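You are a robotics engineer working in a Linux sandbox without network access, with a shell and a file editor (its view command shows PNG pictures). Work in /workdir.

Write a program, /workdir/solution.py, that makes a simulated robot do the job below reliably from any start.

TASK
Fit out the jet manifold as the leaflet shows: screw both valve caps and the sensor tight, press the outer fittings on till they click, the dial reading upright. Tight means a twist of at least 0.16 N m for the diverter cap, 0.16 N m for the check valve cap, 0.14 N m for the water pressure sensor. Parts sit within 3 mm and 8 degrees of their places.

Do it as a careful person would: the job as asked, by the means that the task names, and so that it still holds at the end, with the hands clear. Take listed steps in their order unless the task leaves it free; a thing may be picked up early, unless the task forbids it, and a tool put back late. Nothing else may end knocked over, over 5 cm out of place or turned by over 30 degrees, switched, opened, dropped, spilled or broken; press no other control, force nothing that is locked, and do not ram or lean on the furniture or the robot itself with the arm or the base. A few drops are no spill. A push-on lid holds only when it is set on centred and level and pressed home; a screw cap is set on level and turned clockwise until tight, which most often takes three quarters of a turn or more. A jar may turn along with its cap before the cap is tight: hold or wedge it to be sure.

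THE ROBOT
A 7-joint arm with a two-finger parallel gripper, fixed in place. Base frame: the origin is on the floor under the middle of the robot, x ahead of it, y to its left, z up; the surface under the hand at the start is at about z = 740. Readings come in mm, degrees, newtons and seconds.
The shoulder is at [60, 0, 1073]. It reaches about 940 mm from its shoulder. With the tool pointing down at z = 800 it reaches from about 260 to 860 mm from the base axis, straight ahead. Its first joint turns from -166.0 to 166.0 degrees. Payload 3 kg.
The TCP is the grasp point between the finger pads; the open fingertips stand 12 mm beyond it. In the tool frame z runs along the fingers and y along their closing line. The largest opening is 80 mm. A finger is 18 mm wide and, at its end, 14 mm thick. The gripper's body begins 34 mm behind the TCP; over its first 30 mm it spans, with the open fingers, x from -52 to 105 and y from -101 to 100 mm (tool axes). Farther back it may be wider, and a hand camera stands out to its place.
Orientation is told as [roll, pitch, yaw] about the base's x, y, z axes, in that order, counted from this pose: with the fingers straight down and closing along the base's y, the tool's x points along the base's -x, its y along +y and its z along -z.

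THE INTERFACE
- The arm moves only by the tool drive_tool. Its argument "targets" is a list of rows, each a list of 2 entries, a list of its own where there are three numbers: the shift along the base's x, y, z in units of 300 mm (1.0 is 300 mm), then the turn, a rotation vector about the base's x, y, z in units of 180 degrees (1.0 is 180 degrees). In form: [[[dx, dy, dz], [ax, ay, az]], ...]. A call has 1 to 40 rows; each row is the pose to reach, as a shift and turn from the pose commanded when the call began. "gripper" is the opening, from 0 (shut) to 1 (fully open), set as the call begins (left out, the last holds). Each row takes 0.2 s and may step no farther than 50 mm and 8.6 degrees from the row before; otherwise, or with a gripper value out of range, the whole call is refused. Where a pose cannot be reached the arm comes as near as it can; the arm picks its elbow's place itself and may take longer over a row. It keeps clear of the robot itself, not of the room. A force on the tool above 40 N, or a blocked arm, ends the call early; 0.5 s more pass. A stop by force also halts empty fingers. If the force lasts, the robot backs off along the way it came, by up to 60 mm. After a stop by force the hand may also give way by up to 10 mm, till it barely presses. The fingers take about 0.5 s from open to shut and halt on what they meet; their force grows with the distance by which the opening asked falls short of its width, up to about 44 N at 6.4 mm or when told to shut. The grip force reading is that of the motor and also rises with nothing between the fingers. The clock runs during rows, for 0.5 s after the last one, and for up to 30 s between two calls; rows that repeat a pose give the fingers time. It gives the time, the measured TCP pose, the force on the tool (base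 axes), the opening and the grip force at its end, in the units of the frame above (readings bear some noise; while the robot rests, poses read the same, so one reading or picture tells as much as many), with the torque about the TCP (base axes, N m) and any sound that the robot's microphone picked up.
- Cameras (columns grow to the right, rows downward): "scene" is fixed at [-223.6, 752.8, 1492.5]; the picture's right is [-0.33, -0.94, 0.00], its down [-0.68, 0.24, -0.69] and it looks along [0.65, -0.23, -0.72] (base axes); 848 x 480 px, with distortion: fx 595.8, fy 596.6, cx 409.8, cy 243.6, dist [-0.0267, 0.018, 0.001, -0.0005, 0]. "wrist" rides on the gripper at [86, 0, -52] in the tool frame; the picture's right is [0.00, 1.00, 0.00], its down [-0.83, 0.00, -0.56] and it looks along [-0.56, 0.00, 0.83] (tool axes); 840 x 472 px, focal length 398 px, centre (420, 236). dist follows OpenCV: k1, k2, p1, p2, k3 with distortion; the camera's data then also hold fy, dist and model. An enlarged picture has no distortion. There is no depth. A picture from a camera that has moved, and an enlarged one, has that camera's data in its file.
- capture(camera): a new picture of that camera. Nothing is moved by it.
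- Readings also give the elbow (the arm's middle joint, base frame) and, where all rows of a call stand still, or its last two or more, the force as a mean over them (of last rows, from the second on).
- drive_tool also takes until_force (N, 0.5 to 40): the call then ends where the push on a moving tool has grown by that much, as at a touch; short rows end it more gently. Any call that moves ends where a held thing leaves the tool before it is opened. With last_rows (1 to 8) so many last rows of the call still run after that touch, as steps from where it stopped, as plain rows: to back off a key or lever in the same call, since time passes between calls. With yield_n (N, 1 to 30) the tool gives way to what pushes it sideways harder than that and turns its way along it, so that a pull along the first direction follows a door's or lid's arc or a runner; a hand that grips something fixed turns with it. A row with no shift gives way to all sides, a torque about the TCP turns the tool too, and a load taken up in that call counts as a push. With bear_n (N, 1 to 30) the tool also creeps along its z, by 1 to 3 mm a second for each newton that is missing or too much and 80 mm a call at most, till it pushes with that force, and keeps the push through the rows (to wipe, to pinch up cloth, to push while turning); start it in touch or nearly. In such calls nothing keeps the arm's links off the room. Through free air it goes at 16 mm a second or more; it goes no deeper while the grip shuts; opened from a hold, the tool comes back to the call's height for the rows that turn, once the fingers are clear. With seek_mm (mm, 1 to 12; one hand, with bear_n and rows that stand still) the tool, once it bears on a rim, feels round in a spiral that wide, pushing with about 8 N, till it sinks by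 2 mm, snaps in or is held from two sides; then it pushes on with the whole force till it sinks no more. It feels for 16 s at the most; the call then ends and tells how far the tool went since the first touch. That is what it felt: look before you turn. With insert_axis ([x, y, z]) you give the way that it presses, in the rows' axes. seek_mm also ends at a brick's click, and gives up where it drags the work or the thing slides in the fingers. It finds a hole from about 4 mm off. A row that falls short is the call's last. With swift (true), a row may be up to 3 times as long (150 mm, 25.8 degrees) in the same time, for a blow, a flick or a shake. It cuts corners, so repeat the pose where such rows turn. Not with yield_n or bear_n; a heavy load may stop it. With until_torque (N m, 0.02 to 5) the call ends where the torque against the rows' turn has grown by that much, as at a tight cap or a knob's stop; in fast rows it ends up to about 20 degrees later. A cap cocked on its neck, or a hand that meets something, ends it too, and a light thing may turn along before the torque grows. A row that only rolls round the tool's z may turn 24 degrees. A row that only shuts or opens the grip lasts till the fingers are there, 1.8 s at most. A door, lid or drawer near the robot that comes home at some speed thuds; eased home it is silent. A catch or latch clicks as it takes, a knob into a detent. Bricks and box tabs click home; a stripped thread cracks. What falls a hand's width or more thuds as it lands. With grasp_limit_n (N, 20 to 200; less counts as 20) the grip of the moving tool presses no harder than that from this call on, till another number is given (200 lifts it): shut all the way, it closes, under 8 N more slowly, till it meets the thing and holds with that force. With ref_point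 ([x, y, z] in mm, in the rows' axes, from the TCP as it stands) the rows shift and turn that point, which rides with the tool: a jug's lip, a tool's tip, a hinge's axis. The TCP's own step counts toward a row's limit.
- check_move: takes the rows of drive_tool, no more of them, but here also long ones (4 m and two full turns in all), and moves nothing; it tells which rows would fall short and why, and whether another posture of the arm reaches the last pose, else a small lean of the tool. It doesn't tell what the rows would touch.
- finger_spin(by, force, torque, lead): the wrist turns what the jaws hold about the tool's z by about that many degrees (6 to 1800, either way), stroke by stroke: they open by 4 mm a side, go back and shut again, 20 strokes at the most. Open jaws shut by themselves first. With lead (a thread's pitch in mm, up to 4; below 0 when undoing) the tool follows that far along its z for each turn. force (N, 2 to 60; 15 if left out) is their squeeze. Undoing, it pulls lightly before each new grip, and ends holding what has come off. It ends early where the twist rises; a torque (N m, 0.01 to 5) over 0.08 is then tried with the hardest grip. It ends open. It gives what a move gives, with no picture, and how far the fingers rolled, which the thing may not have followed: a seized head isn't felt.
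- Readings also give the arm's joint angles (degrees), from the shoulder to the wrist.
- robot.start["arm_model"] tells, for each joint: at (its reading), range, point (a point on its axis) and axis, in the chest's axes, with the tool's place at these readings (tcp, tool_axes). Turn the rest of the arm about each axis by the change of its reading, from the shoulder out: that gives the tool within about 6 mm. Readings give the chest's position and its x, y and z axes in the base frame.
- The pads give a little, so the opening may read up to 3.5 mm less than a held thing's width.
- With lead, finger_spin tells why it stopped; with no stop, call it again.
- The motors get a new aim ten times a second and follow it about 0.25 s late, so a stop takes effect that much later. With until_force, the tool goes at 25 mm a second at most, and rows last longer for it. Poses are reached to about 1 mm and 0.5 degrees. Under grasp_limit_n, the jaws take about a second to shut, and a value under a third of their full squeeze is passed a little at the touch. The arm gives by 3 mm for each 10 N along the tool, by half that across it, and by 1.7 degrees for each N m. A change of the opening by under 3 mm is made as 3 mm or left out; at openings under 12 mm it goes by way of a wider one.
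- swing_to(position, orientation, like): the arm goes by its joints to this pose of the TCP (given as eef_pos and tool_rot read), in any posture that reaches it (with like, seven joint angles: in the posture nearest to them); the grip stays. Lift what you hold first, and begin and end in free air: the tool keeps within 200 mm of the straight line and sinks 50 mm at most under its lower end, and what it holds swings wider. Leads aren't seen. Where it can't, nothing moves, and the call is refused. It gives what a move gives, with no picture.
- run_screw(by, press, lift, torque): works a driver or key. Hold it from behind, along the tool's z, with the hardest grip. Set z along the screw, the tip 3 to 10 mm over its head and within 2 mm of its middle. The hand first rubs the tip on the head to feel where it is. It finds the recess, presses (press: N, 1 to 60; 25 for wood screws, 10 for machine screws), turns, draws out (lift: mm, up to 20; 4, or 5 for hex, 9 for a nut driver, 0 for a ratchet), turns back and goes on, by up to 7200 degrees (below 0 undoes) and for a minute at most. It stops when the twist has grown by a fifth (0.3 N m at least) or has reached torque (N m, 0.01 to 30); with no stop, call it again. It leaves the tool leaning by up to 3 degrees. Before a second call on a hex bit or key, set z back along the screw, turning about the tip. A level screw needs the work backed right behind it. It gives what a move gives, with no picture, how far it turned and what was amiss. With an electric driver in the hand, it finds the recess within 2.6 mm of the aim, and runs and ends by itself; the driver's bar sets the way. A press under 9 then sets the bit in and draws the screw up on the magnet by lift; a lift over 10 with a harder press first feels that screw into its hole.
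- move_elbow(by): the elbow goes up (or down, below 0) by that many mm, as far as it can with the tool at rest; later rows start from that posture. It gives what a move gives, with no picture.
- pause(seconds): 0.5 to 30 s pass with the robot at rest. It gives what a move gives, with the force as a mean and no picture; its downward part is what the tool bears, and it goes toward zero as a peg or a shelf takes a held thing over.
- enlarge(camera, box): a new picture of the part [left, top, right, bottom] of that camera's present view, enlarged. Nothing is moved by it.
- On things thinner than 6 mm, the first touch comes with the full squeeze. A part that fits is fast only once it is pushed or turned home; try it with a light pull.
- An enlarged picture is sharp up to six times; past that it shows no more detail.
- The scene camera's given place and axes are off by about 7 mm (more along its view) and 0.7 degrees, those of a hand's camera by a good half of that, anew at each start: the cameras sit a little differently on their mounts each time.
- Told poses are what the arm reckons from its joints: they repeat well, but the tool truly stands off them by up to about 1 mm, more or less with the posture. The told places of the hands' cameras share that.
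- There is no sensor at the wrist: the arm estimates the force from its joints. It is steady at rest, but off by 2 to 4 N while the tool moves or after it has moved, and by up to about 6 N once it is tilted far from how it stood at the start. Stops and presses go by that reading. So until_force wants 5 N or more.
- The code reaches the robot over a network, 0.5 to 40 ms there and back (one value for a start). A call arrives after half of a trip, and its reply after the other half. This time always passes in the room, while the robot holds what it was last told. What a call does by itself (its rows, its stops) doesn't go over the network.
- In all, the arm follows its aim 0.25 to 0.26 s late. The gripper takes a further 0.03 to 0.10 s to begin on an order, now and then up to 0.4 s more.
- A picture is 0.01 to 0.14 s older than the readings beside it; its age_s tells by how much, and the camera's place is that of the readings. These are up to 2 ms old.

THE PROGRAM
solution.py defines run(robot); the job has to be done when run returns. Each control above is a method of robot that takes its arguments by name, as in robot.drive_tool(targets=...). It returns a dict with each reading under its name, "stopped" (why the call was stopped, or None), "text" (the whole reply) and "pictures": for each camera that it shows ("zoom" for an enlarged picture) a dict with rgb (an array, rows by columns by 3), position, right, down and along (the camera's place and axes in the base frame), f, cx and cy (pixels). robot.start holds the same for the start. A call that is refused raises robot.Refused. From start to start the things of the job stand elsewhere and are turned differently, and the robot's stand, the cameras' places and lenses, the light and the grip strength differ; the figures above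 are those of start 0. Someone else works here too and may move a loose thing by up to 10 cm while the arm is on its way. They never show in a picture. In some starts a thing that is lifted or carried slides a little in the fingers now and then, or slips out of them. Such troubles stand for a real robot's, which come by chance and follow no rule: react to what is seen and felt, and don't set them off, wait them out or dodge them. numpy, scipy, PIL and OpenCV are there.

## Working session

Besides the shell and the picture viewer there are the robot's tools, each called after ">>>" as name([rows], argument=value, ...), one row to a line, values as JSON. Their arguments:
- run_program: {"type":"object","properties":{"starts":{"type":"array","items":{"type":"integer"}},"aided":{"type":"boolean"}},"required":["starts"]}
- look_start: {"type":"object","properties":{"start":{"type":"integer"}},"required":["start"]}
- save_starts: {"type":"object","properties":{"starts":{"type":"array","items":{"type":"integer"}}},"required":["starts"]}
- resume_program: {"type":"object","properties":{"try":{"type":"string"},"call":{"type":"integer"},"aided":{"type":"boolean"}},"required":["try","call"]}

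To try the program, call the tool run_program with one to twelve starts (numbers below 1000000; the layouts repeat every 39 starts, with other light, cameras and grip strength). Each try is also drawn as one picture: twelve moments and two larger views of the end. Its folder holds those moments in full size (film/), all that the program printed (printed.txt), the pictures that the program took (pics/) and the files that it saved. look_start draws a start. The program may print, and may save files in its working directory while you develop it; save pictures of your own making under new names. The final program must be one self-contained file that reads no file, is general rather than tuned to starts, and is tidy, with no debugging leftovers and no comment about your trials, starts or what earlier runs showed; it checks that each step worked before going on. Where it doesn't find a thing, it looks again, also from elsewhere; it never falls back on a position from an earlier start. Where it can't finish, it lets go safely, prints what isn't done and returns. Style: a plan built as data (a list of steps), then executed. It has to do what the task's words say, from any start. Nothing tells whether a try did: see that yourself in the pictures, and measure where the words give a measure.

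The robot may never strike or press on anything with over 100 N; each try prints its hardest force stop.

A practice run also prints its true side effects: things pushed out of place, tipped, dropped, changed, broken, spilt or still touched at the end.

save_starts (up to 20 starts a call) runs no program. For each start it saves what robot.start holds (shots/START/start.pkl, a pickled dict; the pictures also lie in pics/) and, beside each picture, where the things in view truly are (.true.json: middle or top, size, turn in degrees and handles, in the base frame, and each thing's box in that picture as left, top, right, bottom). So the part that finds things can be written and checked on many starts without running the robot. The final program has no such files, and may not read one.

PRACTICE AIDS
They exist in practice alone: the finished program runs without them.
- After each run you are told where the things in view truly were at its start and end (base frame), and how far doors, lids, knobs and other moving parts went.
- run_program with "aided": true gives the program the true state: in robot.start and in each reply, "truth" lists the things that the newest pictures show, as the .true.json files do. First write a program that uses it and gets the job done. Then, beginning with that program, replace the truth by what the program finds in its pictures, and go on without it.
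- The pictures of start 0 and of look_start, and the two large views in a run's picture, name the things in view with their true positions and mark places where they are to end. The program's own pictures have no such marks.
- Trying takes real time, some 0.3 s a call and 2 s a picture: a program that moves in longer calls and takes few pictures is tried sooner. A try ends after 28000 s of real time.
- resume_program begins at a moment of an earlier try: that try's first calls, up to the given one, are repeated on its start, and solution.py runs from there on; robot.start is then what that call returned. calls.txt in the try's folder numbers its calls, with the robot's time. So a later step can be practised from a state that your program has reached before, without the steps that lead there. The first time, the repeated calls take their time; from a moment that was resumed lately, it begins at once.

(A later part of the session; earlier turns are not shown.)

```bash
cd /workdir && md5sum solution.py && for s in 288 291; do echo "== $s"; cat runs/035_start$s/printed.txt; ls runs/035_start$s; head -c 600 runs/035_start$s/calls.txt; echo; done; grep -n -i "stop" runs/035_start291/calls.txt | cut -c1-260 | head -60
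```

```text
f75e33059026025bf0a1997ca94502dd  solution.py
== 288
diverter gate: the diverter gate slipped out
hose barb: the hose barb is not seen to be home
hose barb: the hose barb is not seen to be home
blanking stopper: the blanking stopper is not seen to be home
calls.txt
film
film.png
pics
printed.txt
solution.py
1 3.1 s swing_to
2 4.1 s pause
3 4.1 s capture
4 7.5 s swing_to
5 8.5 s pause
6 8.5 s capture
7 10.9 s swing_to
8 11.9 s pause
9 11.9 s capture
10 13.7 s swing_to
11 14.7 s pause
12 14.7 s capture
13 17.0 s swing_to
14 18.0 s pause
15 18.0 s capture
16 20.4 s swing_to
17 21.4 s pause
18 21.4 s capture
19 23.8 s swing_to
20 24.8 s pause
21 24.8 s capture
22 28.5 s swing_to
23 29.5 s pause
24 29.5 s capture
25 32.6 s swing_to
26 33.6 s pause
27 33.6 s capture
28 36.8 s swing_to
29 37.8 s pause
30 37.8 s capture
31 40.8 s swing_to
32 41.8 s pause
33 41.8 s capture
34 72.9 s drive_tool
35 77.2 s s
== 291
stem gland: the stem gland is not where it was
stem gland: stopped in row 7: the force on the tool changed by as much as was asked; the commanded pose now lies on the row's line, as far along as the tool got
valve handwheel: the valve handwheel is not seen to be home
calls.txt
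film
film.png
pics
printed.txt
solution.py
1 3.2 s swing_to
2 4.2 s pause
3 4.2 s capture
4 7.7 s swing_to
5 8.7 s pause
6 8.7 s capture
7 11.0 s swing_to
8 12.0 s pause
9 12.0 s capture
10 13.9 s swing_to
11 14.9 s pause
12 14.9 s capture
13 17.2 s swing_to
14 18.2 s pause
15 18.2 s capture
16 20.5 s swing_to
17 21.5 s pause
18 21.5 s capture
19 22.9 s swing_to
20 23.9 s pause
21 23.9 s capture
22 26.8 s swing_to
23 27.8 s pause
24 27.8 s capture
25 30.9 s swing_to
26 31.9 s pause
27 31.9 s capture
28 35.0 s swing_to
29 36.0 s pause
30 36.0 s capture
31 38.9 s swing_to
32 39.9 s pause
33 39.9 s capture
34 71.0 s drive_tool
35 76.0 s s
```

View /workdir/runs/035_start291/film.png

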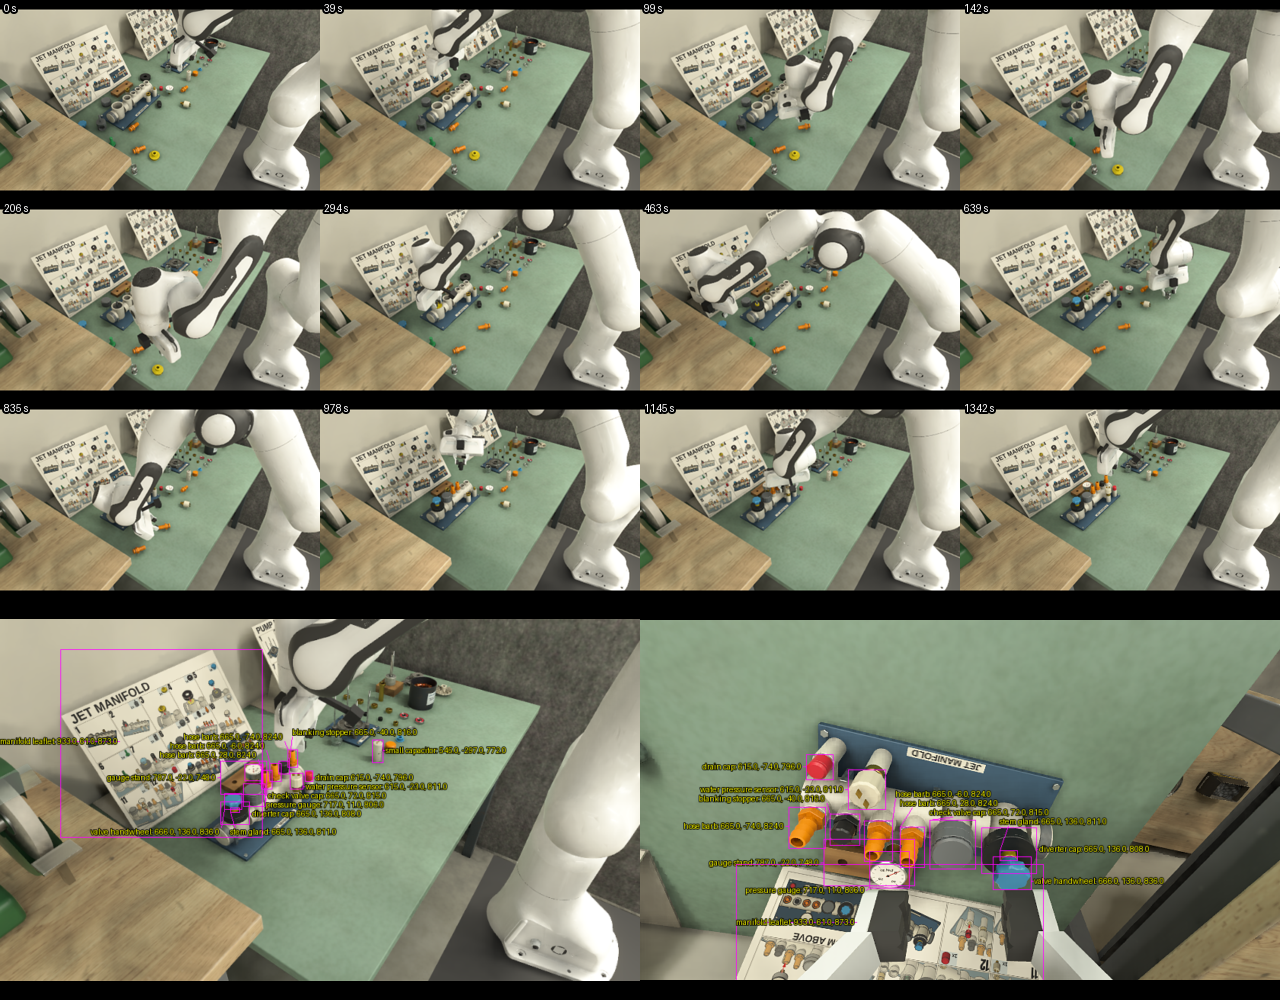

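View /workdir/runs/035_start288/film.png

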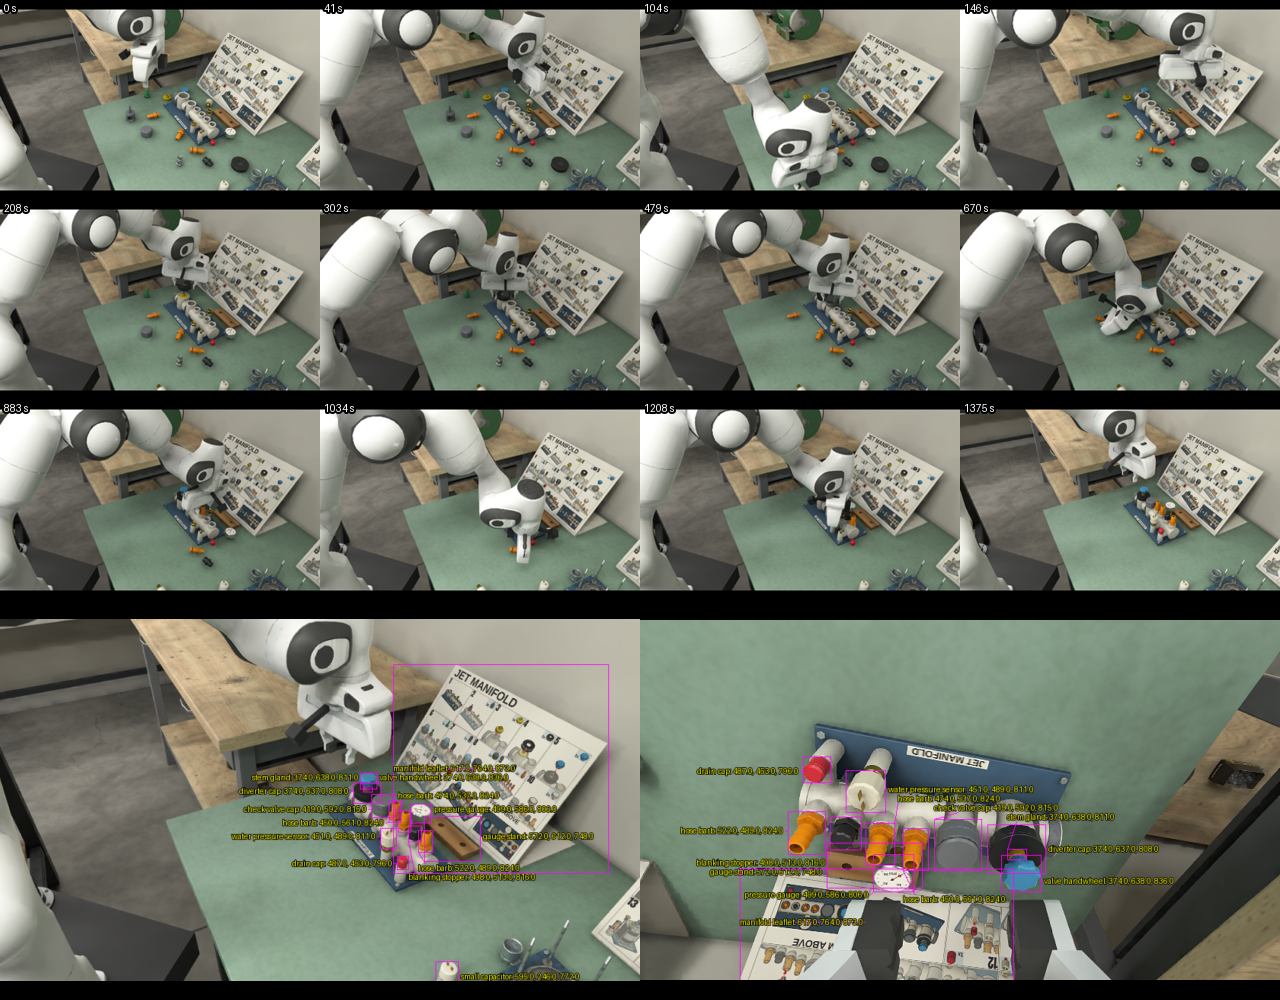

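```bash
cd /workdir && awk '$2>=60 && $2<=300' runs/035_start291/calls.txt | awk '{printf "%s:%s:%s  ", $1,$2,$4} END{print ""}' | fold -w 220; ls runs/035_start291/pics | grep png | head -70 | tr '\n' ' '; echo; cat dev/log.py | head -60; cat tmp/mk.sh; ls src
```

```text
34:71.0:drive_tool  35:76.0:swing_to  36:77.0:pause  37:77.0:capture  38:77.8:drive_tool  39:79.8:drive_tool  40:80.8:pause  41:80.8:capture  42:82.6:drive_tool  43:83.5:drive_tool  44:87.1:swing_to  45:88.1:pause  46:88
.1:capture  47:89.9:drive_tool  48:92.1:drive_tool  49:92.8:drive_tool  50:93.9:drive_tool  51:95.0:drive_tool  52:99.4:drive_tool  53:104.8:swing_to  54:105.8:pause  55:105.9:capture  56:106.7:drive_tool  57:108.6:drive
_tool  58:109.6:pause  59:109.6:capture  60:111.0:drive_tool  61:111.9:drive_tool  62:113.1:drive_tool  63:119.2:swing_to  64:119.9:drive_tool  65:120.9:pause  66:120.9:capture  67:121.9:drive_tool  68:127.0:drive_tool  
69:127.7:drive_tool  70:128.8:drive_tool  71:129.9:drive_tool  72:134.6:swing_to  73:135.6:pause  74:135.6:capture  75:138.6:drive_tool  76:140.3:swing_to  77:141.3:pause  78:141.3:capture  79:142.4:pause  80:143.2:drive
_tool  81:144.2:drive_tool  82:145.6:drive_tool  83:146.7:drive_tool  84:149.0:swing_to  85:150.0:pause  86:150.0:capture  87:152.6:swing_to  88:153.6:pause  89:153.6:capture  90:156.2:swing_to  91:157.2:pause  92:157.2:
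capture  93:159.6:swing_to  94:160.6:pause  95:160.6:capture  96:162.4:swing_to  97:163.4:pause  98:163.4:capture  99:165.7:swing_to  100:166.7:pause  101:166.7:capture  102:168.9:swing_to  103:169.9:pause  104:169.9:cap
ture  105:171.4:swing_to  106:172.4:pause  107:172.4:capture  108:185.4:swing_to  109:186.5:drive_tool  110:187.5:pause  111:187.5:capture  112:188.8:drive_tool  113:191.6:swing_to  114:192.6:pause  115:192.6:capture  11
6:195.6:drive_tool  117:196.7:swing_to  118:197.7:pause  119:197.7:capture  120:198.5:drive_tool  121:200.8:drive_tool  122:201.8:pause  123:202.5:drive_tool  124:203.6:drive_tool  125:205.9:drive_tool  126:207.0:drive_t
ool  127:210.0:swing_to  128:211.0:pause  129:211.0:capture  130:213.4:swing_to  131:214.4:pause  132:214.4:capture  133:217.0:swing_to  134:218.0:pause  135:218.0:capture  136:220.4:swing_to  137:221.4:pause  138:221.4:
capture  139:223.1:swing_to  140:224.1:pause  141:224.1:capture  142:226.3:swing_to  143:227.3:pause  144:227.3:capture  145:229.6:swing_to  146:230.6:pause  147:230.6:capture  148:232.0:swing_to  149:233.0:pause  150:23
3.0:capture  151:246.3:swing_to  152:247.6:drive_tool  153:248.6:pause  154:248.6:capture  155:249.7:drive_tool  156:251.6:swing_to  157:252.3:drive_tool  158:253.3:pause  159:253.3:capture  160:256.4:drive_tool  161:258
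.6:swing_to  162:259.6:pause  163:259.6:capture  164:260.4:drive_tool  165:262.3:drive_tool  166:263.3:pause  167:263.3:capture  168:264.3:drive_tool  169:265.2:drive_tool  170:266.4:drive_tool  171:268.6:swing_to  172:2
69.3:drive_tool  173:270.3:pause  174:270.3:capture  175:271.4:drive_tool  176:274.9:drive_tool  177:276.1:drive_tool  178:293.8:drive_tool  179:294.5:drive_tool  180:295.2:drive_tool  181:295.9:drive_tool  182:297.9:dri
ve_tool  183:299.0:drive_tool  184:299.7:drive_tool  
000_scene.png 000_wrist.png 003_wrist.png 007_wrist.png 010_wrist.png 014_wrist.png 017_wrist.png 021_wrist.png 024_wrist.png 028_wrist.png 032_wrist.png 035_wrist.png 039_wrist.png 045_wrist.png 049_wrist.png 056_wrist.png 068_wrist.png 072_wrist.png 081_wrist.png 091_wrist.png 095_wrist.png 105_wrist.png 108_wrist.png 111_wrist.png 115_wrist.png 118_wrist.png 121_wrist.png 125_wrist.png 128_wrist.png 133_wrist.png 137_wrist.png 142_wrist.png 153_wrist.png 156_wrist.png 160_wrist.png 163_wrist.png 166_wrist.png 169_wrist.png 173_wrist.png 176_wrist.png 181_wrist.png 186_wrist.png 191_wrist.png 195_wrist.png 202_wrist.png 217_wrist.png 222_wrist.png 226_wrist.png 232_wrist.png 275_wrist.png 280_wrist.png 284_wrist.png 290_wrist.png 305_wrist.png 308_wrist.png 316_wrist.png 319_wrist.png 322_wrist.png 325_wrist.png 329_wrist.png 332_wrist.png 335_wrist.png 338_wrist.png 342_wrist.png 347_wrist.png 354_wrist.png 367_wrist.png 372_wrist.png 376_wrist.png 383_wrist.png 
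import pickle, time, re, traceback
LOG=open('log.txt','w'); EVENTS=[]; TAP=None; FIT=None
class Tap:
    def __init__(s,robot): s.r=robot; s.start=robot.start; s.Refused=robot.Refused; s.truth=robot.start.get('truth',[]); s.time=0; s.n=0; s.pics=0; s.last=None
    def __getattr__(s,name):
        def call(**k):
            try: o=getattr(s.r,name)(**k)
            except s.Refused as e: say('  ! refused',name,e,np.round(FIT.arm.joints),np.round(k.get('like',0))); raise
            s.n+=1; s.time=o.get('time',s.time); s.pics+=name=='capture'
            if o.get('truth'): s.truth=o['truth']
            if 'seek_mm' in k: say('  seek',re.sub(r'\s+',' ',' '.join(l for l in o['text'].split('\n') if not re.match(r'(time|eef|tool_rot|wrist_f|ft_|grip_|joint|elbow|chest|truth|mean)',l)))[:300])
            if o.get('heard') and o['heard']!='snap' or (o.get('stopped') and 'until_force' not in k and name!='finger_spin'): say('  !',name,o.get('heard'),o.get('stopped'))
            return o
        return call
def say(*a): print(f'{TAP.n} {TAP.time:.0f}s p{TAP.pics}',*a,file=LOG,flush=True)
def f1(v): return '('+' '.join(f'{x:.1f}' for x in v)+')'
def things():
    T=TAP.truth; T=T.get('things',[]) if isinstance(T,dict) else T
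    return [t for t in T if 'centre' in t]
def true(part,frame):
    arm=FIT.arm; c=carry(frame,[Z*part.kind.length/2])[0]; L=[(carry(inverse(arm.frame),[t['centre']])[0],t) for t in things() if t['name']==part.kind.name]
    if not L: return ''
    p,t=min(L,key=lambda x:np.linalg.norm(x[0]-c)); R=arm.tool[:3,:3]
    out=f"err{f1((p-c)@R)} tilt {t['tilt']}/{lean_of(frame):.0f}"
    if part.kind.folds and t['tilt']<20: out+=f" spin {wrap(t['yaw']-heading_of((arm.frame@frame)[:3,0]),360/part.kind.folds):.0f}"
    if np.linalg.norm(p-c)>3: out+=' OFF'
    if abs(t['tilt']-lean_of(frame))>12: out+=' TILT'
    return out
def note(what,*a):
    arm=FIT.arm
    if what=='stock': return say(what,len(a[0]),*[p.kind.name[-6:]+f1(p.middle)+true(p,p.pose) for p in a[0] if 'OFF' in true(p,p.pose) or p.kind not in (BARB,SENSOR,STOPPER) and lean_of(p.pose)>20 or 'TILT' in true(p,p.pose)])
    if a and isinstance(a[0],Part):
        part,frame=a[:2]; R=arm.tool[:3,:3]; d=(Part(part.kind,frame).middle-part.middle)@R; w=turn_of(frame[:3,:3]@part.pose[:3,:3].T)@R
        if what in ('look','reach','hover','inspect'):
            EVENTS.append(dict(what=what,n=TAP.n,pic=TAP.pics,kind=part.kind.name,before=part.pose,after=frame,tool=arm.tool,width=arm.width,frame=arm.frame,mount=FIT.scene.eyes.mount,seat=FIT.scene.eyes.seat,table=FIT.scene.eyes.table,truth=[t for t in things() if t['name']==part.kind.name],others=[(p.kind.name,p.pose) for p in FIT.scene.parts if p is not part]))
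            pickle.dump(EVENTS,open('events.pkl','wb'))
        return say(what,part.kind.name[-6:],f'at{f1(Part(part.kind,frame).middle)} h{180-lean_of(arm.tool):.0f}',f'moved{f1(d)}{f1(w)}'*(what in ('look','hover','spin')),true(part,frame),*[f'{x:.2f}' for x in a[2:]])
    say(what,*[round(x,3) if isinstance(x,float) else x for x in a])
real_run=run; real_init=Fitter.__init__
def init(s,robot):
    global FIT; FIT=s; real_init(s,robot)
Fitter.__init__=init
def run(robot):
    global TAP; TAP=Tap(robot); t=time.process_time()
    try: real_run(TAP)
    except Exception: print(traceback.format_exc()[-500:]); say(traceback.format_exc())
    print('fitted',sum(p.fitted for p in FIT.scene.parts),'cpu',round(time.process_time()-t))
#!/bin/bash
cd /workdir; for f in src/[a-x]_*.py "$@"; do cat $f; echo; echo; done > solution.py; python3 -c "import ast;ast.parse(open('solution.py').read())"
a_head.py
b_things.py
c_body.py
d_picture.py
e_planner.py
f_locate.py
g_arm.py
h_eyes.py
i_find.py
j_scene.py
k_fitter.py
```

```bash
cd /workdir; wc src/*
```

```text
    97    333   2745 src/a_head.py
   208   1316   9455 src/b_things.py
   165   1160   8839 src/c_body.py
   128    811   6338 src/d_picture.py
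   170   1245   9350 src/e_planner.py
   145    853   7043 src/f_locate.py
   170    909   8276 src/g_arm.py
    61    373   3131 src/h_eyes.py
   331   2168  18579 src/i_find.py
   153    872   7914 src/j_scene.py
   399   2136  19851 src/k_fitter.py
  2027  12176 101521 total
```

```bash
cd /workdir
cat src/g_arm.py src/k_fitter.py
```

```text
# ---------------------------------------------------------------- driving the arm

LEVELS = np.array([110, 140, 170, 200, 240, 290, 350])      # heights that the hand may swing at
HUB = pose([90, -130, 260], DOWN)                           # a pose with free air all round


class Mishap(Exception):
    """Something went otherwise than planned; what was being done may be tried anew."""


class Rethink(Mishap):
    """A closer look has spoilt a plan; nothing has been touched."""


class Arm:
    """The robot's controls, with poses told in the manifold's frame."""

    def __init__(self, robot):
        self.robot, self.kinematics, self.frame = robot, Kinematics(robot.start), pose()
        self.heard = ""
        self.note(robot.start)
        self.aim = self.measured
        self.bound = self.tool              # where it has last set out for, or is stuck
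        self.load = np.zeros((0, 3))        # points on what is held, in the tool's frame

    def note(self, reply):
        rot = Rotation.from_euler("xyz", reply["tool_rot"], degrees=True).as_matrix()
        self.measured = pose(reply["eef_pos"], rot @ DOWN)
        self.joints, self.width = np.array(reply["joint angles"]), reply["grip_width"]
        self.force = np.array(reply.get("mean force", reply["wrist_force"]))
        self.stopped = reply["stopped"]
        self.heard += str(reply.get("heard", ""))

    @property
    def tool(self):
        return inverse(self.frame) @ self.measured

    @property
    def target(self):
        return inverse(self.frame) @ self.aim

    def tool_at(self, joints):
        return inverse(self.frame) @ self.kinematics.forward(joints[None])[2][0]

    def drive(self, goal, step=40, hold=0, opening=None, **options):
        """Go straight to a pose, by steps of so many mm; tell whether nothing stopped the arm."""
        goal = self.frame @ goal
        shift, spin = (goal - self.aim)[:3, 3], turn_of(goal[:3, :3] @ self.aim[:3, :3].T)
        count = math.ceil(max(np.linalg.norm(shift) / step, np.linalg.norm(spin) / 8, 1))
        count = min(count, 40 - hold)
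        shares = np.minimum(np.arange(1, count + hold + 1) / count, 1)
        if opening is not None:
            options["gripper"] = float(min(opening / 80, 1))
        self.note(self.robot.drive_tool(targets=[
            [(shift * share / 300).tolist(), (spin * share / 180).tolist()] for share in shares],
            **options))
        self.aim = self.measured if self.stopped else goal
        return not self.stopped

    def go(self, goal, **options):
        """Go straight through free air, and make sure of arriving."""
        for _ in range(2):
            if not self.drive(goal, **options):
                raise Mishap(self.stopped)
            if gap(self.tool, goal) < 4:
                return
            note("short", (self.tool - goal)[:3, 3].round(1), gap(self.tool, goal), goal[:3, 3].round(), self.joints.round(), self.force.round())
            self.aim = self.measured        # the robot's own aim is not told, and drifts in touch
        raise Mishap("the arm fell short")

    def grip(self, opening):
        self.drive(self.target, opening=opening, hold=1)

    def rest(self):
        self.note(self.robot.pause(seconds=.5))

    def feel_in(self):
        """Feel round for a hole under the held part and sink into it; else go back."""
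        start = self.tool
        found = not self.drive(start, hold=2, bear_n=8, seek_mm=4, insert_axis=[0, 0, -1])
        self.aim = self.measured
        if not found:
            self.drive(raised(start, (self.tool - start)[2, 3] + 1), step=3)

    def spin(self, by, torque):
        """One clockwise stroke of the fingers; tell how far they rolled and if the twist rose."""
        reply = self.robot.finger_spin(by=int(by), force=15, torque=torque, lead=3)
        self.note(reply)
        self.aim = self.measured
        return reply["fingers rolled"], "rose to the torque" in str(self.stopped)

    def swing(self, goal, joints, halvings=2):
        """Go by the joints to a pose; in stages where the robot finds no way by itself."""
        aim = self.frame @ goal
        angles = Rotation.from_matrix(aim[:3, :3] @ DOWN).as_euler("xyz", degrees=True)
        try:
            self.note(self.robot.swing_to(position=aim[:3, 3].tolist(), like=joints.tolist(),
                                          orientation=angles.tolist()))
        except self.robot.Refused:
            if not halvings:
                raise
            half = (self.joints + joints) / 2
            self.swing(self.tool_at(half), half, halvings - 1)
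            return self.swing(goal, joints, halvings - 1)
        arrived = not self.stopped and gap(self.measured, aim) < 4
        self.aim = aim if arrived else self.measured
        if not arrived:
            raise Mishap(self.stopped or "the arm fell short")

    def bulk(self):
        """Points on the hand and on what it holds, in the tool's frame."""
        return np.vstack([fingers(self.width), PALM, self.load])

    def clear(self, start, end, heights):
        """Whether hand, load and links keep off the room as the joints go from start to end."""
        joints, local = np.linspace(start, end, 25), inverse(self.frame)
        sags = 8 + 42 * (abs(end - start)[:6].max() > 60) * np.sin(np.linspace(0, np.pi, 25))
        hand = carry(raised(local @ self.kinematics.forward(joints)[2], -sags), self.bulk())
        links = carry(local, self.kinematics.links(joints))
        return min(heights.room(hand).min(), heights.room(links).min()) >= 10

    def perches(self, tool, joints):
        """A pose and ever higher ones above it that the arm reaches with ease; with postures."""
        tools = raised(tool, LEVELS[LEVELS > tool[2, 3] + 1] - tool[2, 3])
        found, reached = self.kinematics.inverse(self.frame @ np.vstack([[tool], tools]), joints)
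        easy = reached & (abs(found[:, 2]) < max(abs(joints[2]), 40) + 10)
        return [(tool, joints), *zip(tools[easy[1:]], found[1:][easy[1:]])]

    def route(self, start, end, heights):
        """The lowest perches above two poses with a clear swing between them, or None."""
        pairs = sorted(product(self.perches(*start), self.perches(*end)),
                       key=lambda pair: sum(tool[2, 3] ** 2 for tool, _ in pair))
        return next((pair for pair in pairs if self.clear(pair[0][1], pair[1][1], heights)), None)

    def hub(self, joints):
        """HUB and its posture, with the hand turned half way to how another posture has it."""
        posture = self.kinematics.inverse(self.frame @ HUB[None])[0][0]
        posture[6] = (self.joints[6] + joints[6]) / 2
        return self.tool_at(posture), posture

    def step_aside(self, end, heights):
        """Go a little way straight, to where there is a route to a pose; tell that, or None."""
        for shift in np.vstack([circle(55, 40, 8), circle(55, 0, 8)]):
            tools = pose(np.linspace(shift / 5, shift, 9)) @ self.tool
            joints, reached = self.kinematics.inverse(self.frame @ tools, self.joints)
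            if reached.all() and heights.room(carry(tools, self.bulk())).min() >= 3 and (
                    route := self.route((tools[-1], joints[-1]), end, heights)):
                self.go(tools[-1], step=15)
                return route
        self.bound = self.tool
        return None

    def travel(self, goal, joints, heights):
        """Rise as far as need be, swing over and sink to a pose; by way of HUB if need be."""
        self.bound = goal
        start, end = (self.tool, self.joints), (goal, joints)
        routes = [self.route(start, end, heights)]
        if None in routes:
            hub = self.hub(joints)
            routes = [self.route(start, hub, heights) or self.step_aside(hub, heights),
                      self.route(hub, end, heights)]
            note("hub", [r is not None for r in routes], self.tool[:3, 3].round(), goal[:3, 3].round(), self.joints.round(), joints.round())
        if None in routes:
            raise Mishap("the arm has no clear way")
        for (top, _), over in routes:
            if gap(top, self.tool) > 1:
                self.go(top)
            self.swing(*over)
        if gap(self.target, goal) > 1:
            self.go(goal)
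# ---------------------------------------------------------------- doing the job

HOVER = 12          # how far above its entry a part is checked before it goes in
THREAD = 6          # how far above its home a screwed part rests before it is turned
HOME = 2.5          # how far above its place a part may be seen, and count as home
UPRIGHT = 5         # and by how many degrees it may be seen turned
TRIES = 9           # how often a step is tried


class Fitter:
    """Carries out the steps."""

    def __init__(self, robot):
        self.arm = Arm(robot)
        self.planner = Planner(self.arm)
        self.scene = Scene(self.arm, Eyes(self.arm, self.planner))
        self.held = self.grasp = self.width = None
        self.upset = False      # whether a mishap may have left things elsewhere than is known
        self.fussy = False      # whether a hexagon that sits askew is worth fitting anew

    # planning

    def holds(self, part, heights, skew=0):
        """The ways to hold a part, or None; if it is in the hand, just that one."""
        if part is self.held:
            return Holds(*(np.array([value]) for value in (
                self.arm.tool, self.grasp, self.width, self.width, self.arm.joints, 0.)))
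        return self.planner.picks(part, heights, skew)

    def seating(self, step, part, heights=None):
        """The best move that brings a part to its place, or None."""
        heights = heights or self.scene.heights(part)
        drops = {"set": (0, 2.5, 5, 8), "screw": (THREAD,), "press": (0,)}[step.how]
        spins, drops = grid(range(0, 360, 15), drops).T
        askew = spins * step.kind.folds % 360 > 0
        prices = (drops - drops.min()) / 2.5 + np.where(askew, np.inf if step.kind.mark else 12, 0)
        holds = self.holds(part, heights)
        return holds and self.planner.move(holds, raised(pose(step.place, about(Z, spins)), drops),
                                           prices, step.entry - step.place[2] + HOVER, heights)

    def outlook(self, part, heights):
        """About what it would cost to get a part to its place from where it lies."""
        step = next(step for step in PLAN if step.kind is part.kind and not any(
            other.fitted and other.is_at(step) for other in self.scene.parts))
        if move := self.seating(step, part, heights):
            return min(move.cost, 15)
        if holds := self.holds(part, heights):
            return 15 + (180 - lean_of(holds.grasp).max()) / 5
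        return np.inf

    def free_spots(self, part, heights):
        """Places on the table with much room round them, the best first."""
        room = cv2.distanceTransform(np.uint8(heights.maps[0] < 20), cv2.DIST_L2, 3)
        spots = grid(range(-60, 360, 10), range(-320, -100, 10))
        columns, rows = np.int32(spots - heights.CORNER).T
        reach = np.linalg.norm(spots - inverse(self.arm.frame)[:2, 3], axis=1)
        merit = np.minimum(room[rows, columns], 125) - np.maximum(abs(reach - 530) - 50, 0) / 2
        merit -= np.linalg.norm(spots - part.middle[:2], axis=1) / 25
        return spots[cheapest(-merit, spots / 80)[:3]]

    def staging(self, part):
        """The best move that leaves a part at a free spot, handy for its step; or None."""
        kind, heights = part.kind, self.scene.heights(part)
        for skew in (0, 1, 8):
            holds = self.holds(part, heights, skew)
            if holds and holds.cost.min() < 6 + 3 * skew:
                break
        spins, lean = pose(rot=about(Z, range(0, 360, 30))), lean_of(part.pose)
        for spot in self.free_spots(part, heights) if holds else ():
            goals, prices = [], []
            for rest in (rest for rest in kind.rests if rest < lean + 20):
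                for heading in range(0, 360, 45):
                    if heading == 0 or rest % 180:
                        left = Part(kind, resting(kind, *spot, heading, rest))
                        price = self.outlook(left, heights)
                    for loose in (rest, *(tips_into(kind, rest) if rest < lean - 20 else ())):
                        goals.append(resting(kind, *spot, heading, loose) @ spins)
                        prices.append(price + (loose > rest) * 3 + (loose - rest) / 8)
            goals, prices = np.concatenate(goals), np.repeat(prices, len(spins))
            if move := self.planner.move(holds, goals, prices, 30, heights):
                return move
        return None

    def in_the_way(self, part):
        """The neighbour that had best be shifted so that a part can be taken."""
        near = [other for other in self.scene.loose()
                if other is not part and math.dist(other.middle, part.middle) < 160]
        near.sort(key=lambda other: math.dist(other.middle, part.middle) + 200 * (
            self.holds(part, self.scene.heights(part, other), skew=3) is None))
        for other in near:
            if self.staging(other):
                return other
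        raise Mishap(f"found no way to take the {part.kind.name}")

    def choose(self, step):
        """A part for a step that can be brought straight to its place, shifted first if need be."""
        for shifts in range(6):
            parts = [part for part in self.scene.loose() if part.kind is step.kind]
            if not parts:
                raise Mishap(f"the {step.kind.name} is not to be seen")
            costs = [move.cost if (move := self.seating(step, part)) else np.inf for part in parts]
            note("choose", step.kind.name, np.round(costs, 1))
            if min(costs) < 9 + 3 * shifts:
                return parts[np.argmin(costs)]
            detours = [move.cost + 2 if (move := self.staging(part)) else np.inf for part in parts]
            note("detours", np.round(detours, 1))
            if min(costs) < min(detours):
                return parts[np.argmin(costs)]
            part = parts[np.argmin(detours)]
            self.shift(part if min(detours) < np.inf else self.in_the_way(part))
        raise Mishap(f"found no way to bring the {step.kind.name} to its place")

    # taking and putting down

    def take(self, part, plan, leeway):
        """Pick a part up for the move that plan(part) gives, and tell that move."""
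        for _ in range(3):
            move, before = plan(part), part.pose
            if move is None:
                break
            self.arm.grip(move.opening)
            lookout = move.pick @ pose(-Z * LOOK_BACK)
            self.arm.travel(lookout, move.pick_joints, self.scene.heights())
            picture = self.scene.look_closely(part)
            pick = part.pose @ inverse(before) @ move.pick
            heights = self.scene.heights(part)
            if gap(pick, move.pick) < 5 and heights.risk(pick[None], move.opening) < np.inf:
                self.arm.go(pick @ pose(-Z * 35))
                self.arm.go(pick, step=5, until_force=10)
                self.scene.look_between_fingers(part, picture)
                self.shut(part, move.width, leeway)
                if lies(part.pose) and not heights.room(carry(self.arm.tool[None], self.arm.load)):
                    self.arm.go(self.arm.target @ pose(-Z * 50))    # out from under an overhang
                return move
        raise Rethink(f"found no way to take the {part.kind.name}")

    def shut(self, part, width, leeway):
        """Shut the fingers on a part, feel that it is as wide as it should be, and lift it."""
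        grasp = shut_on(part, self.arm.tool[None])[0]
        self.arm.grip(0)
        note("shut", part, part.pose, self.arm.width + GIVE, width)
        if abs(self.arm.width + GIVE - width) > min(leeway, width / 2):
            raise Mishap(f"the fingers missed the {part.kind.name}")
        self.held, self.grasp, self.width = part, grasp, self.arm.width + GIVE
        self.arm.load = carry(inverse(grasp), part.kind.corners[::3])
        self.arm.go(raised(self.arm.target, 20), step=10)

    def holding(self):
        return self.held is not None and self.arm.width + GIVE > self.width - 4

    def check_hold(self):
        if not self.holding():
            raise Mishap(f"the {self.held.kind.name} slipped out")

    def foot(self):
        return (self.arm.tool @ inverse(self.grasp))[2, 3]

    def bring(self, move, plan, rise):
        """Carry the held part to above its goal, allowing for how it may slide; tell the goal."""
        part = self.held
        heights = self.scene.heights(part)
        for look in range(4):
            if gap(move.grasp, self.grasp) > 12 or look and np.isinf(
                    heights.risk((move.goal @ self.grasp)[None], self.width + 7)[0]):
                note("replan", gap(move.grasp, self.grasp))
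                move = plan(part)
            if move is None:
                break
            self.arm.travel(raised(move.goal @ self.grasp, rise), move.place_joints, heights)
            self.check_hold()
            before, self.grasp = self.grasp, self.scene.look_in_hand(part, self.grasp)
            self.arm.load = carry(inverse(self.grasp), part.kind.corners[::3])
            if gap(before, self.grasp) < 2.5:
                return move.goal
        raise Mishap(f"the {part.kind.name} sits badly in the fingers")

    def let_go(self):
        """Take the load off the hand, open it and rise clear."""
        self.held.pose = self.arm.tool @ inverse(self.grasp)
        self.arm.drive(self.arm.tool)
        self.arm.grip(self.width + 7)
        self.held, self.arm.load = None, self.arm.load[:0]
        self.arm.go(raised(self.arm.target, 45), step=15)

    def set_down(self, move):
        part, goal = self.held, self.bring(move, self.staging, 30)
        tool = goal @ self.grasp
        if self.arm.drive(raised(tool, 8), step=5, until_force=12):
            self.arm.drive(raised(tool, -3), step=1.5, until_force=5)
        note("down", part, self.arm.tool @ inverse(self.grasp), (self.arm.tool - tool)[2, 3])
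        self.let_go()
        part.pose = settled(part.kind, part.pose, goal)

    def shift(self, part):
        self.set_down(self.take(part, self.staging, leeway=9))

    # fitting

    def put_in(self, step, part):
        """Take a part, lower it into its place, press it home if that is asked, and let go."""
        plan = partial(self.seating, step)
        goal = self.bring(self.take(part, plan, leeway=4), plan, step.entry - step.place[2] + HOVER)
        self.arm.heard = ""
        self.arm.go(raised(goal @ self.grasp, step.entry + 4 - goal[2, 3]))
        unloaded = self.arm.force[2]
        note("entry", part, self.arm.tool @ inverse(self.grasp))
        self.lower(step, goal[2, 3])
        if step.how == "press":
            self.press(unloaded)
        if step.how == "set" and self.foot() < goal[2, 3] - 3:
            self.arm.drive(raised(self.arm.tool, goal[2, 3] - self.foot()))
        self.let_go()

    def lower(self, step, height):
        """Lower the held part's foot to a height, feeling for the way in where it gets stuck."""
        inside, stuck = height + np.clip(step.entry - 6 - height, 4, 12), 0
        tool = pose((self.arm.target - self.arm.tool)[:3, 3] * (1, 1, 0)) @ self.arm.target
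        while (before := self.foot()) > height + 4 and stuck < 3:
            if stuck and step.how == "press" and before < inside:
                break
            if stuck == 1:
                self.arm.feel_in()
            else:
                self.arm.drive(raised(tool, height - 1.5 - before), step=2.5, until_force=7)
            note("touch", self.held, self.arm.tool @ inverse(self.grasp), self.foot(), height, stuck)
            self.check_hold()
            tool, stuck = self.arm.tool, (stuck + 1) * (self.foot() > before - 1.5)
        if before > inside:
            raise Mishap(f"the {step.kind.name} did not go in")

    def clicked(self):
        return self.arm.heard.rfind("snap") > self.arm.heard.rfind("pop")

    def press(self, unloaded):
        """Push the held part down, a little at a time, till it clicks."""
        start, depth = self.arm.tool, 0
        while not self.clicked():
            depth += 2.5
            if depth > 28 or self.arm.force[2] - unloaded > 33:
                raise Mishap(f"the {self.held.kind.name} did not click")
            self.arm.drive(raised(start, -depth), step=1.3)
            if self.arm.stopped and not self.clicked():
                raise Mishap(self.arm.stopped)
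        note("pressed", depth, round(self.foot(), 1), self.arm.force.round(), round(unloaded))

    def stroke(self, step, part, opening):
        """The pose that a stroke best starts from, the posture above it, and how far it turns."""
        heights = self.scene.heights(part)
        tools = pose(np.add(step.place, Z * (step.kind.grips[0][0] + PAD)),
                     about(Z, range(0, 360, 10)) @ DOWN)
        joints, cost = self.planner.strokes(tools, raised(tools, 45), heights)
        cost += heights.risk(tools, opening + 3)
        arcs = [(first - np.arange(count)) % 36 for first in range(36) for count in range(4, 11)]
        price, first, count = min((cost[arc].max() + 20 / len(arc), arc[0], len(arc))
                                  for arc in arcs if np.ptp(joints[arc, 6]) < 120)
        note("stroke", first * 10, 10 * count - 10, round(price, 1))
        if price == np.inf:
            raise Mishap(f"there is no room to turn the {step.kind.name}")
        return tools[first], joints[first], 10 * (count - 1)

    def screw(self, step, part):
        """Turn a part that rests on its thread clockwise, stroke by stroke, till it is tight."""
        opening = 2 * step.kind.grips[0][1] + 12
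        tool, joints, stroke = self.stroke(step, part, opening)
        self.arm.grip(opening)
        self.arm.travel(raised(tool, 45), joints, self.scene.heights())
        above = np.clip(part.pose[2, 3] - step.place[2], 0, THREAD)
        self.arm.go(raised(tool, above), step=5, until_force=10)
        for turned in range(stroke, 1500, stroke):
            rolled, tight = self.arm.spin(stroke, 1.7 * step.twist)
            note("spun", part, part.pose, rolled, tight)
            if tight and rolled < 15:
                self.arm.go(raised(self.arm.target, 45), step=15)
                return
            self.arm.go(raised(tool, max(above - turned / 120, 0)))
        raise Mishap(f"the {step.kind.name} did not get tight")

    def is_home(self, step, part, slack=0):
        """Whether a part stands as low as its place, give or take, and is turned the right way."""
        minded = part.kind.mark or part.kind.folds and self.fussy
        askew = wrap(heading_of(part.pose[:3, 0]), 360 / part.kind.folds) if minded else 0
        return part.pose[2, 3] < step.place[2] + slack + HOME and abs(askew) < UPRIGHT

    def seen_home(self, step, part):
        return any(self.scene.inspect(step, part, aside) and self.is_home(step, part)
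                   for aside in (0, 40))

    def fit(self, step):
        """Carry out a step, or what is left of it, and see that it has worked."""
        part = next((part for part in self.scene.loose() if part.is_at(step)), None)
        if part is None:
            part = self.choose(step)
            self.put_in(step, part)
        elif not self.is_home(step, part, THREAD * (step.how == "screw")) or (
                step.how == "press" and not self.clicked()):
            self.put_in(step, part)
        if step.how == "screw":
            self.screw(step, part)
        if not self.seen_home(step, part):
            raise Mishap(f"the {step.kind.name} is not seen to be home")
        part.pose, part.fitted = pose(step.place), True
        self.arm.heard = ""

    def free_hand(self):
        """Put down what is held, at a free spot or else right below, and rise clear."""
        self.arm.rest()
        self.arm.drive(self.arm.tool)
        if self.holding():
            with suppress(Mishap):
                self.arm.go(raised(self.arm.target, 15), step=5, until_force=25)
                self.grasp = self.scene.look_in_hand(self.held, self.grasp)
                if move := self.staging(self.held):
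                    self.set_down(move)
        if self.holding():
            self.arm.drive(raised(self.arm.target, -self.foot() - 5), step=4, until_force=6)
            self.let_go()
        self.held, self.arm.load = None, self.arm.load[:0]
        self.arm.grip(self.arm.width + 8)
        self.arm.drive(raised(self.arm.target, max(150 - self.arm.target[2, 3], 0)), step=15)

    def recover(self, step, thorough):
        """Free the hand and see anew where everything is, beginning at the step's place."""
        self.free_hand()
        self.arm.grip(80)
        part = next((part for part in self.scene.loose() if part.is_at(step)), None)
        if part is None:
            part = Part(step.kind, pose(step.place))
            self.scene.parts.append(part)
        if not self.scene.inspect(step, part, aside=-45):
            self.scene.parts.remove(part)
        self.scene.review(step.kind, thorough)

    def hemmed_in(self, part):
        """Whether a part will be hard to take once those before it are fitted."""
        last = max(k for k, step in enumerate(PLAN) if step.kind is part.kind)
        fitted = [s for step in PLAN[:last] for s in moved(step.kind.solids, pose(step.place))]
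        holds = self.holds(part, Heights([*self.scene.props, *fitted]))
        return last > 0 and (holds is None or holds.cost.min() > 6)

    def clear_ahead(self):
        """Shift to free spots the parts that would be hemmed in later on."""
        for part in self.scene.loose():
            for _ in range(3):
                if not self.hemmed_in(part):
                    break
                note("ahead", part.kind.name)
                self.shift(part if self.staging(part) else self.in_the_way(part))

    def persist(self, step, action):
        """Try an action for a step till it is done, and tell if it is; some mishaps are borne."""
        self.planner.unlucky.clear()
        for attempt in range(TRIES):
            self.fussy = attempt < 4
            try:
                if self.upset:
                    self.recover(step, thorough=attempt > 2)
                    self.upset = False
                action()
                return True
            except (Mishap, self.arm.robot.Refused) as mishap:
                print(f"{step.kind.name}: {mishap}")
                note("MISHAP", mishap)
                if not isinstance(mishap, Rethink) or attempt % 3 == 2:
                    self.upset = True
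                    self.planner.unlucky.append(self.arm.bound)
        return False

    def come_undone(self):
        """The steps whose pressed parts are no longer seen to be home."""
        for step in PLAN:
            self.fussy = False
            part = next(part for part in self.scene.parts if part.is_at(step))
            if step.how == "press" and not self.seen_home(step, part):
                part.fitted, self.upset = False, True
                yield step

    def carry_out(self):
        self.scene.find_all()
        self.persist(PLAN[0], self.clear_ahead)
        for steps in (PLAN, self.come_undone()):
            for step in steps:
                if not self.persist(step, partial(self.fit, step)):
                    raise Mishap(f"gave up on the {step.kind.name}")
        with suppress(Mishap):
            self.arm.travel(*self.arm.hub(self.arm.joints), self.scene.heights())

    def not_done(self):
        return [step.kind.name for step in PLAN
                if not any(part.fitted and part.is_at(step) for part in self.scene.parts)]


def run(robot):
    fitter = Fitter(robot)
    try:
        fitter.carry_out()
    except (Mishap, robot.Refused) as mishap:
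        print(f"{mishap}; not done:", ", ".join(fitter.not_done()))
    with suppress(Mishap, robot.Refused):
        fitter.free_hand()
```

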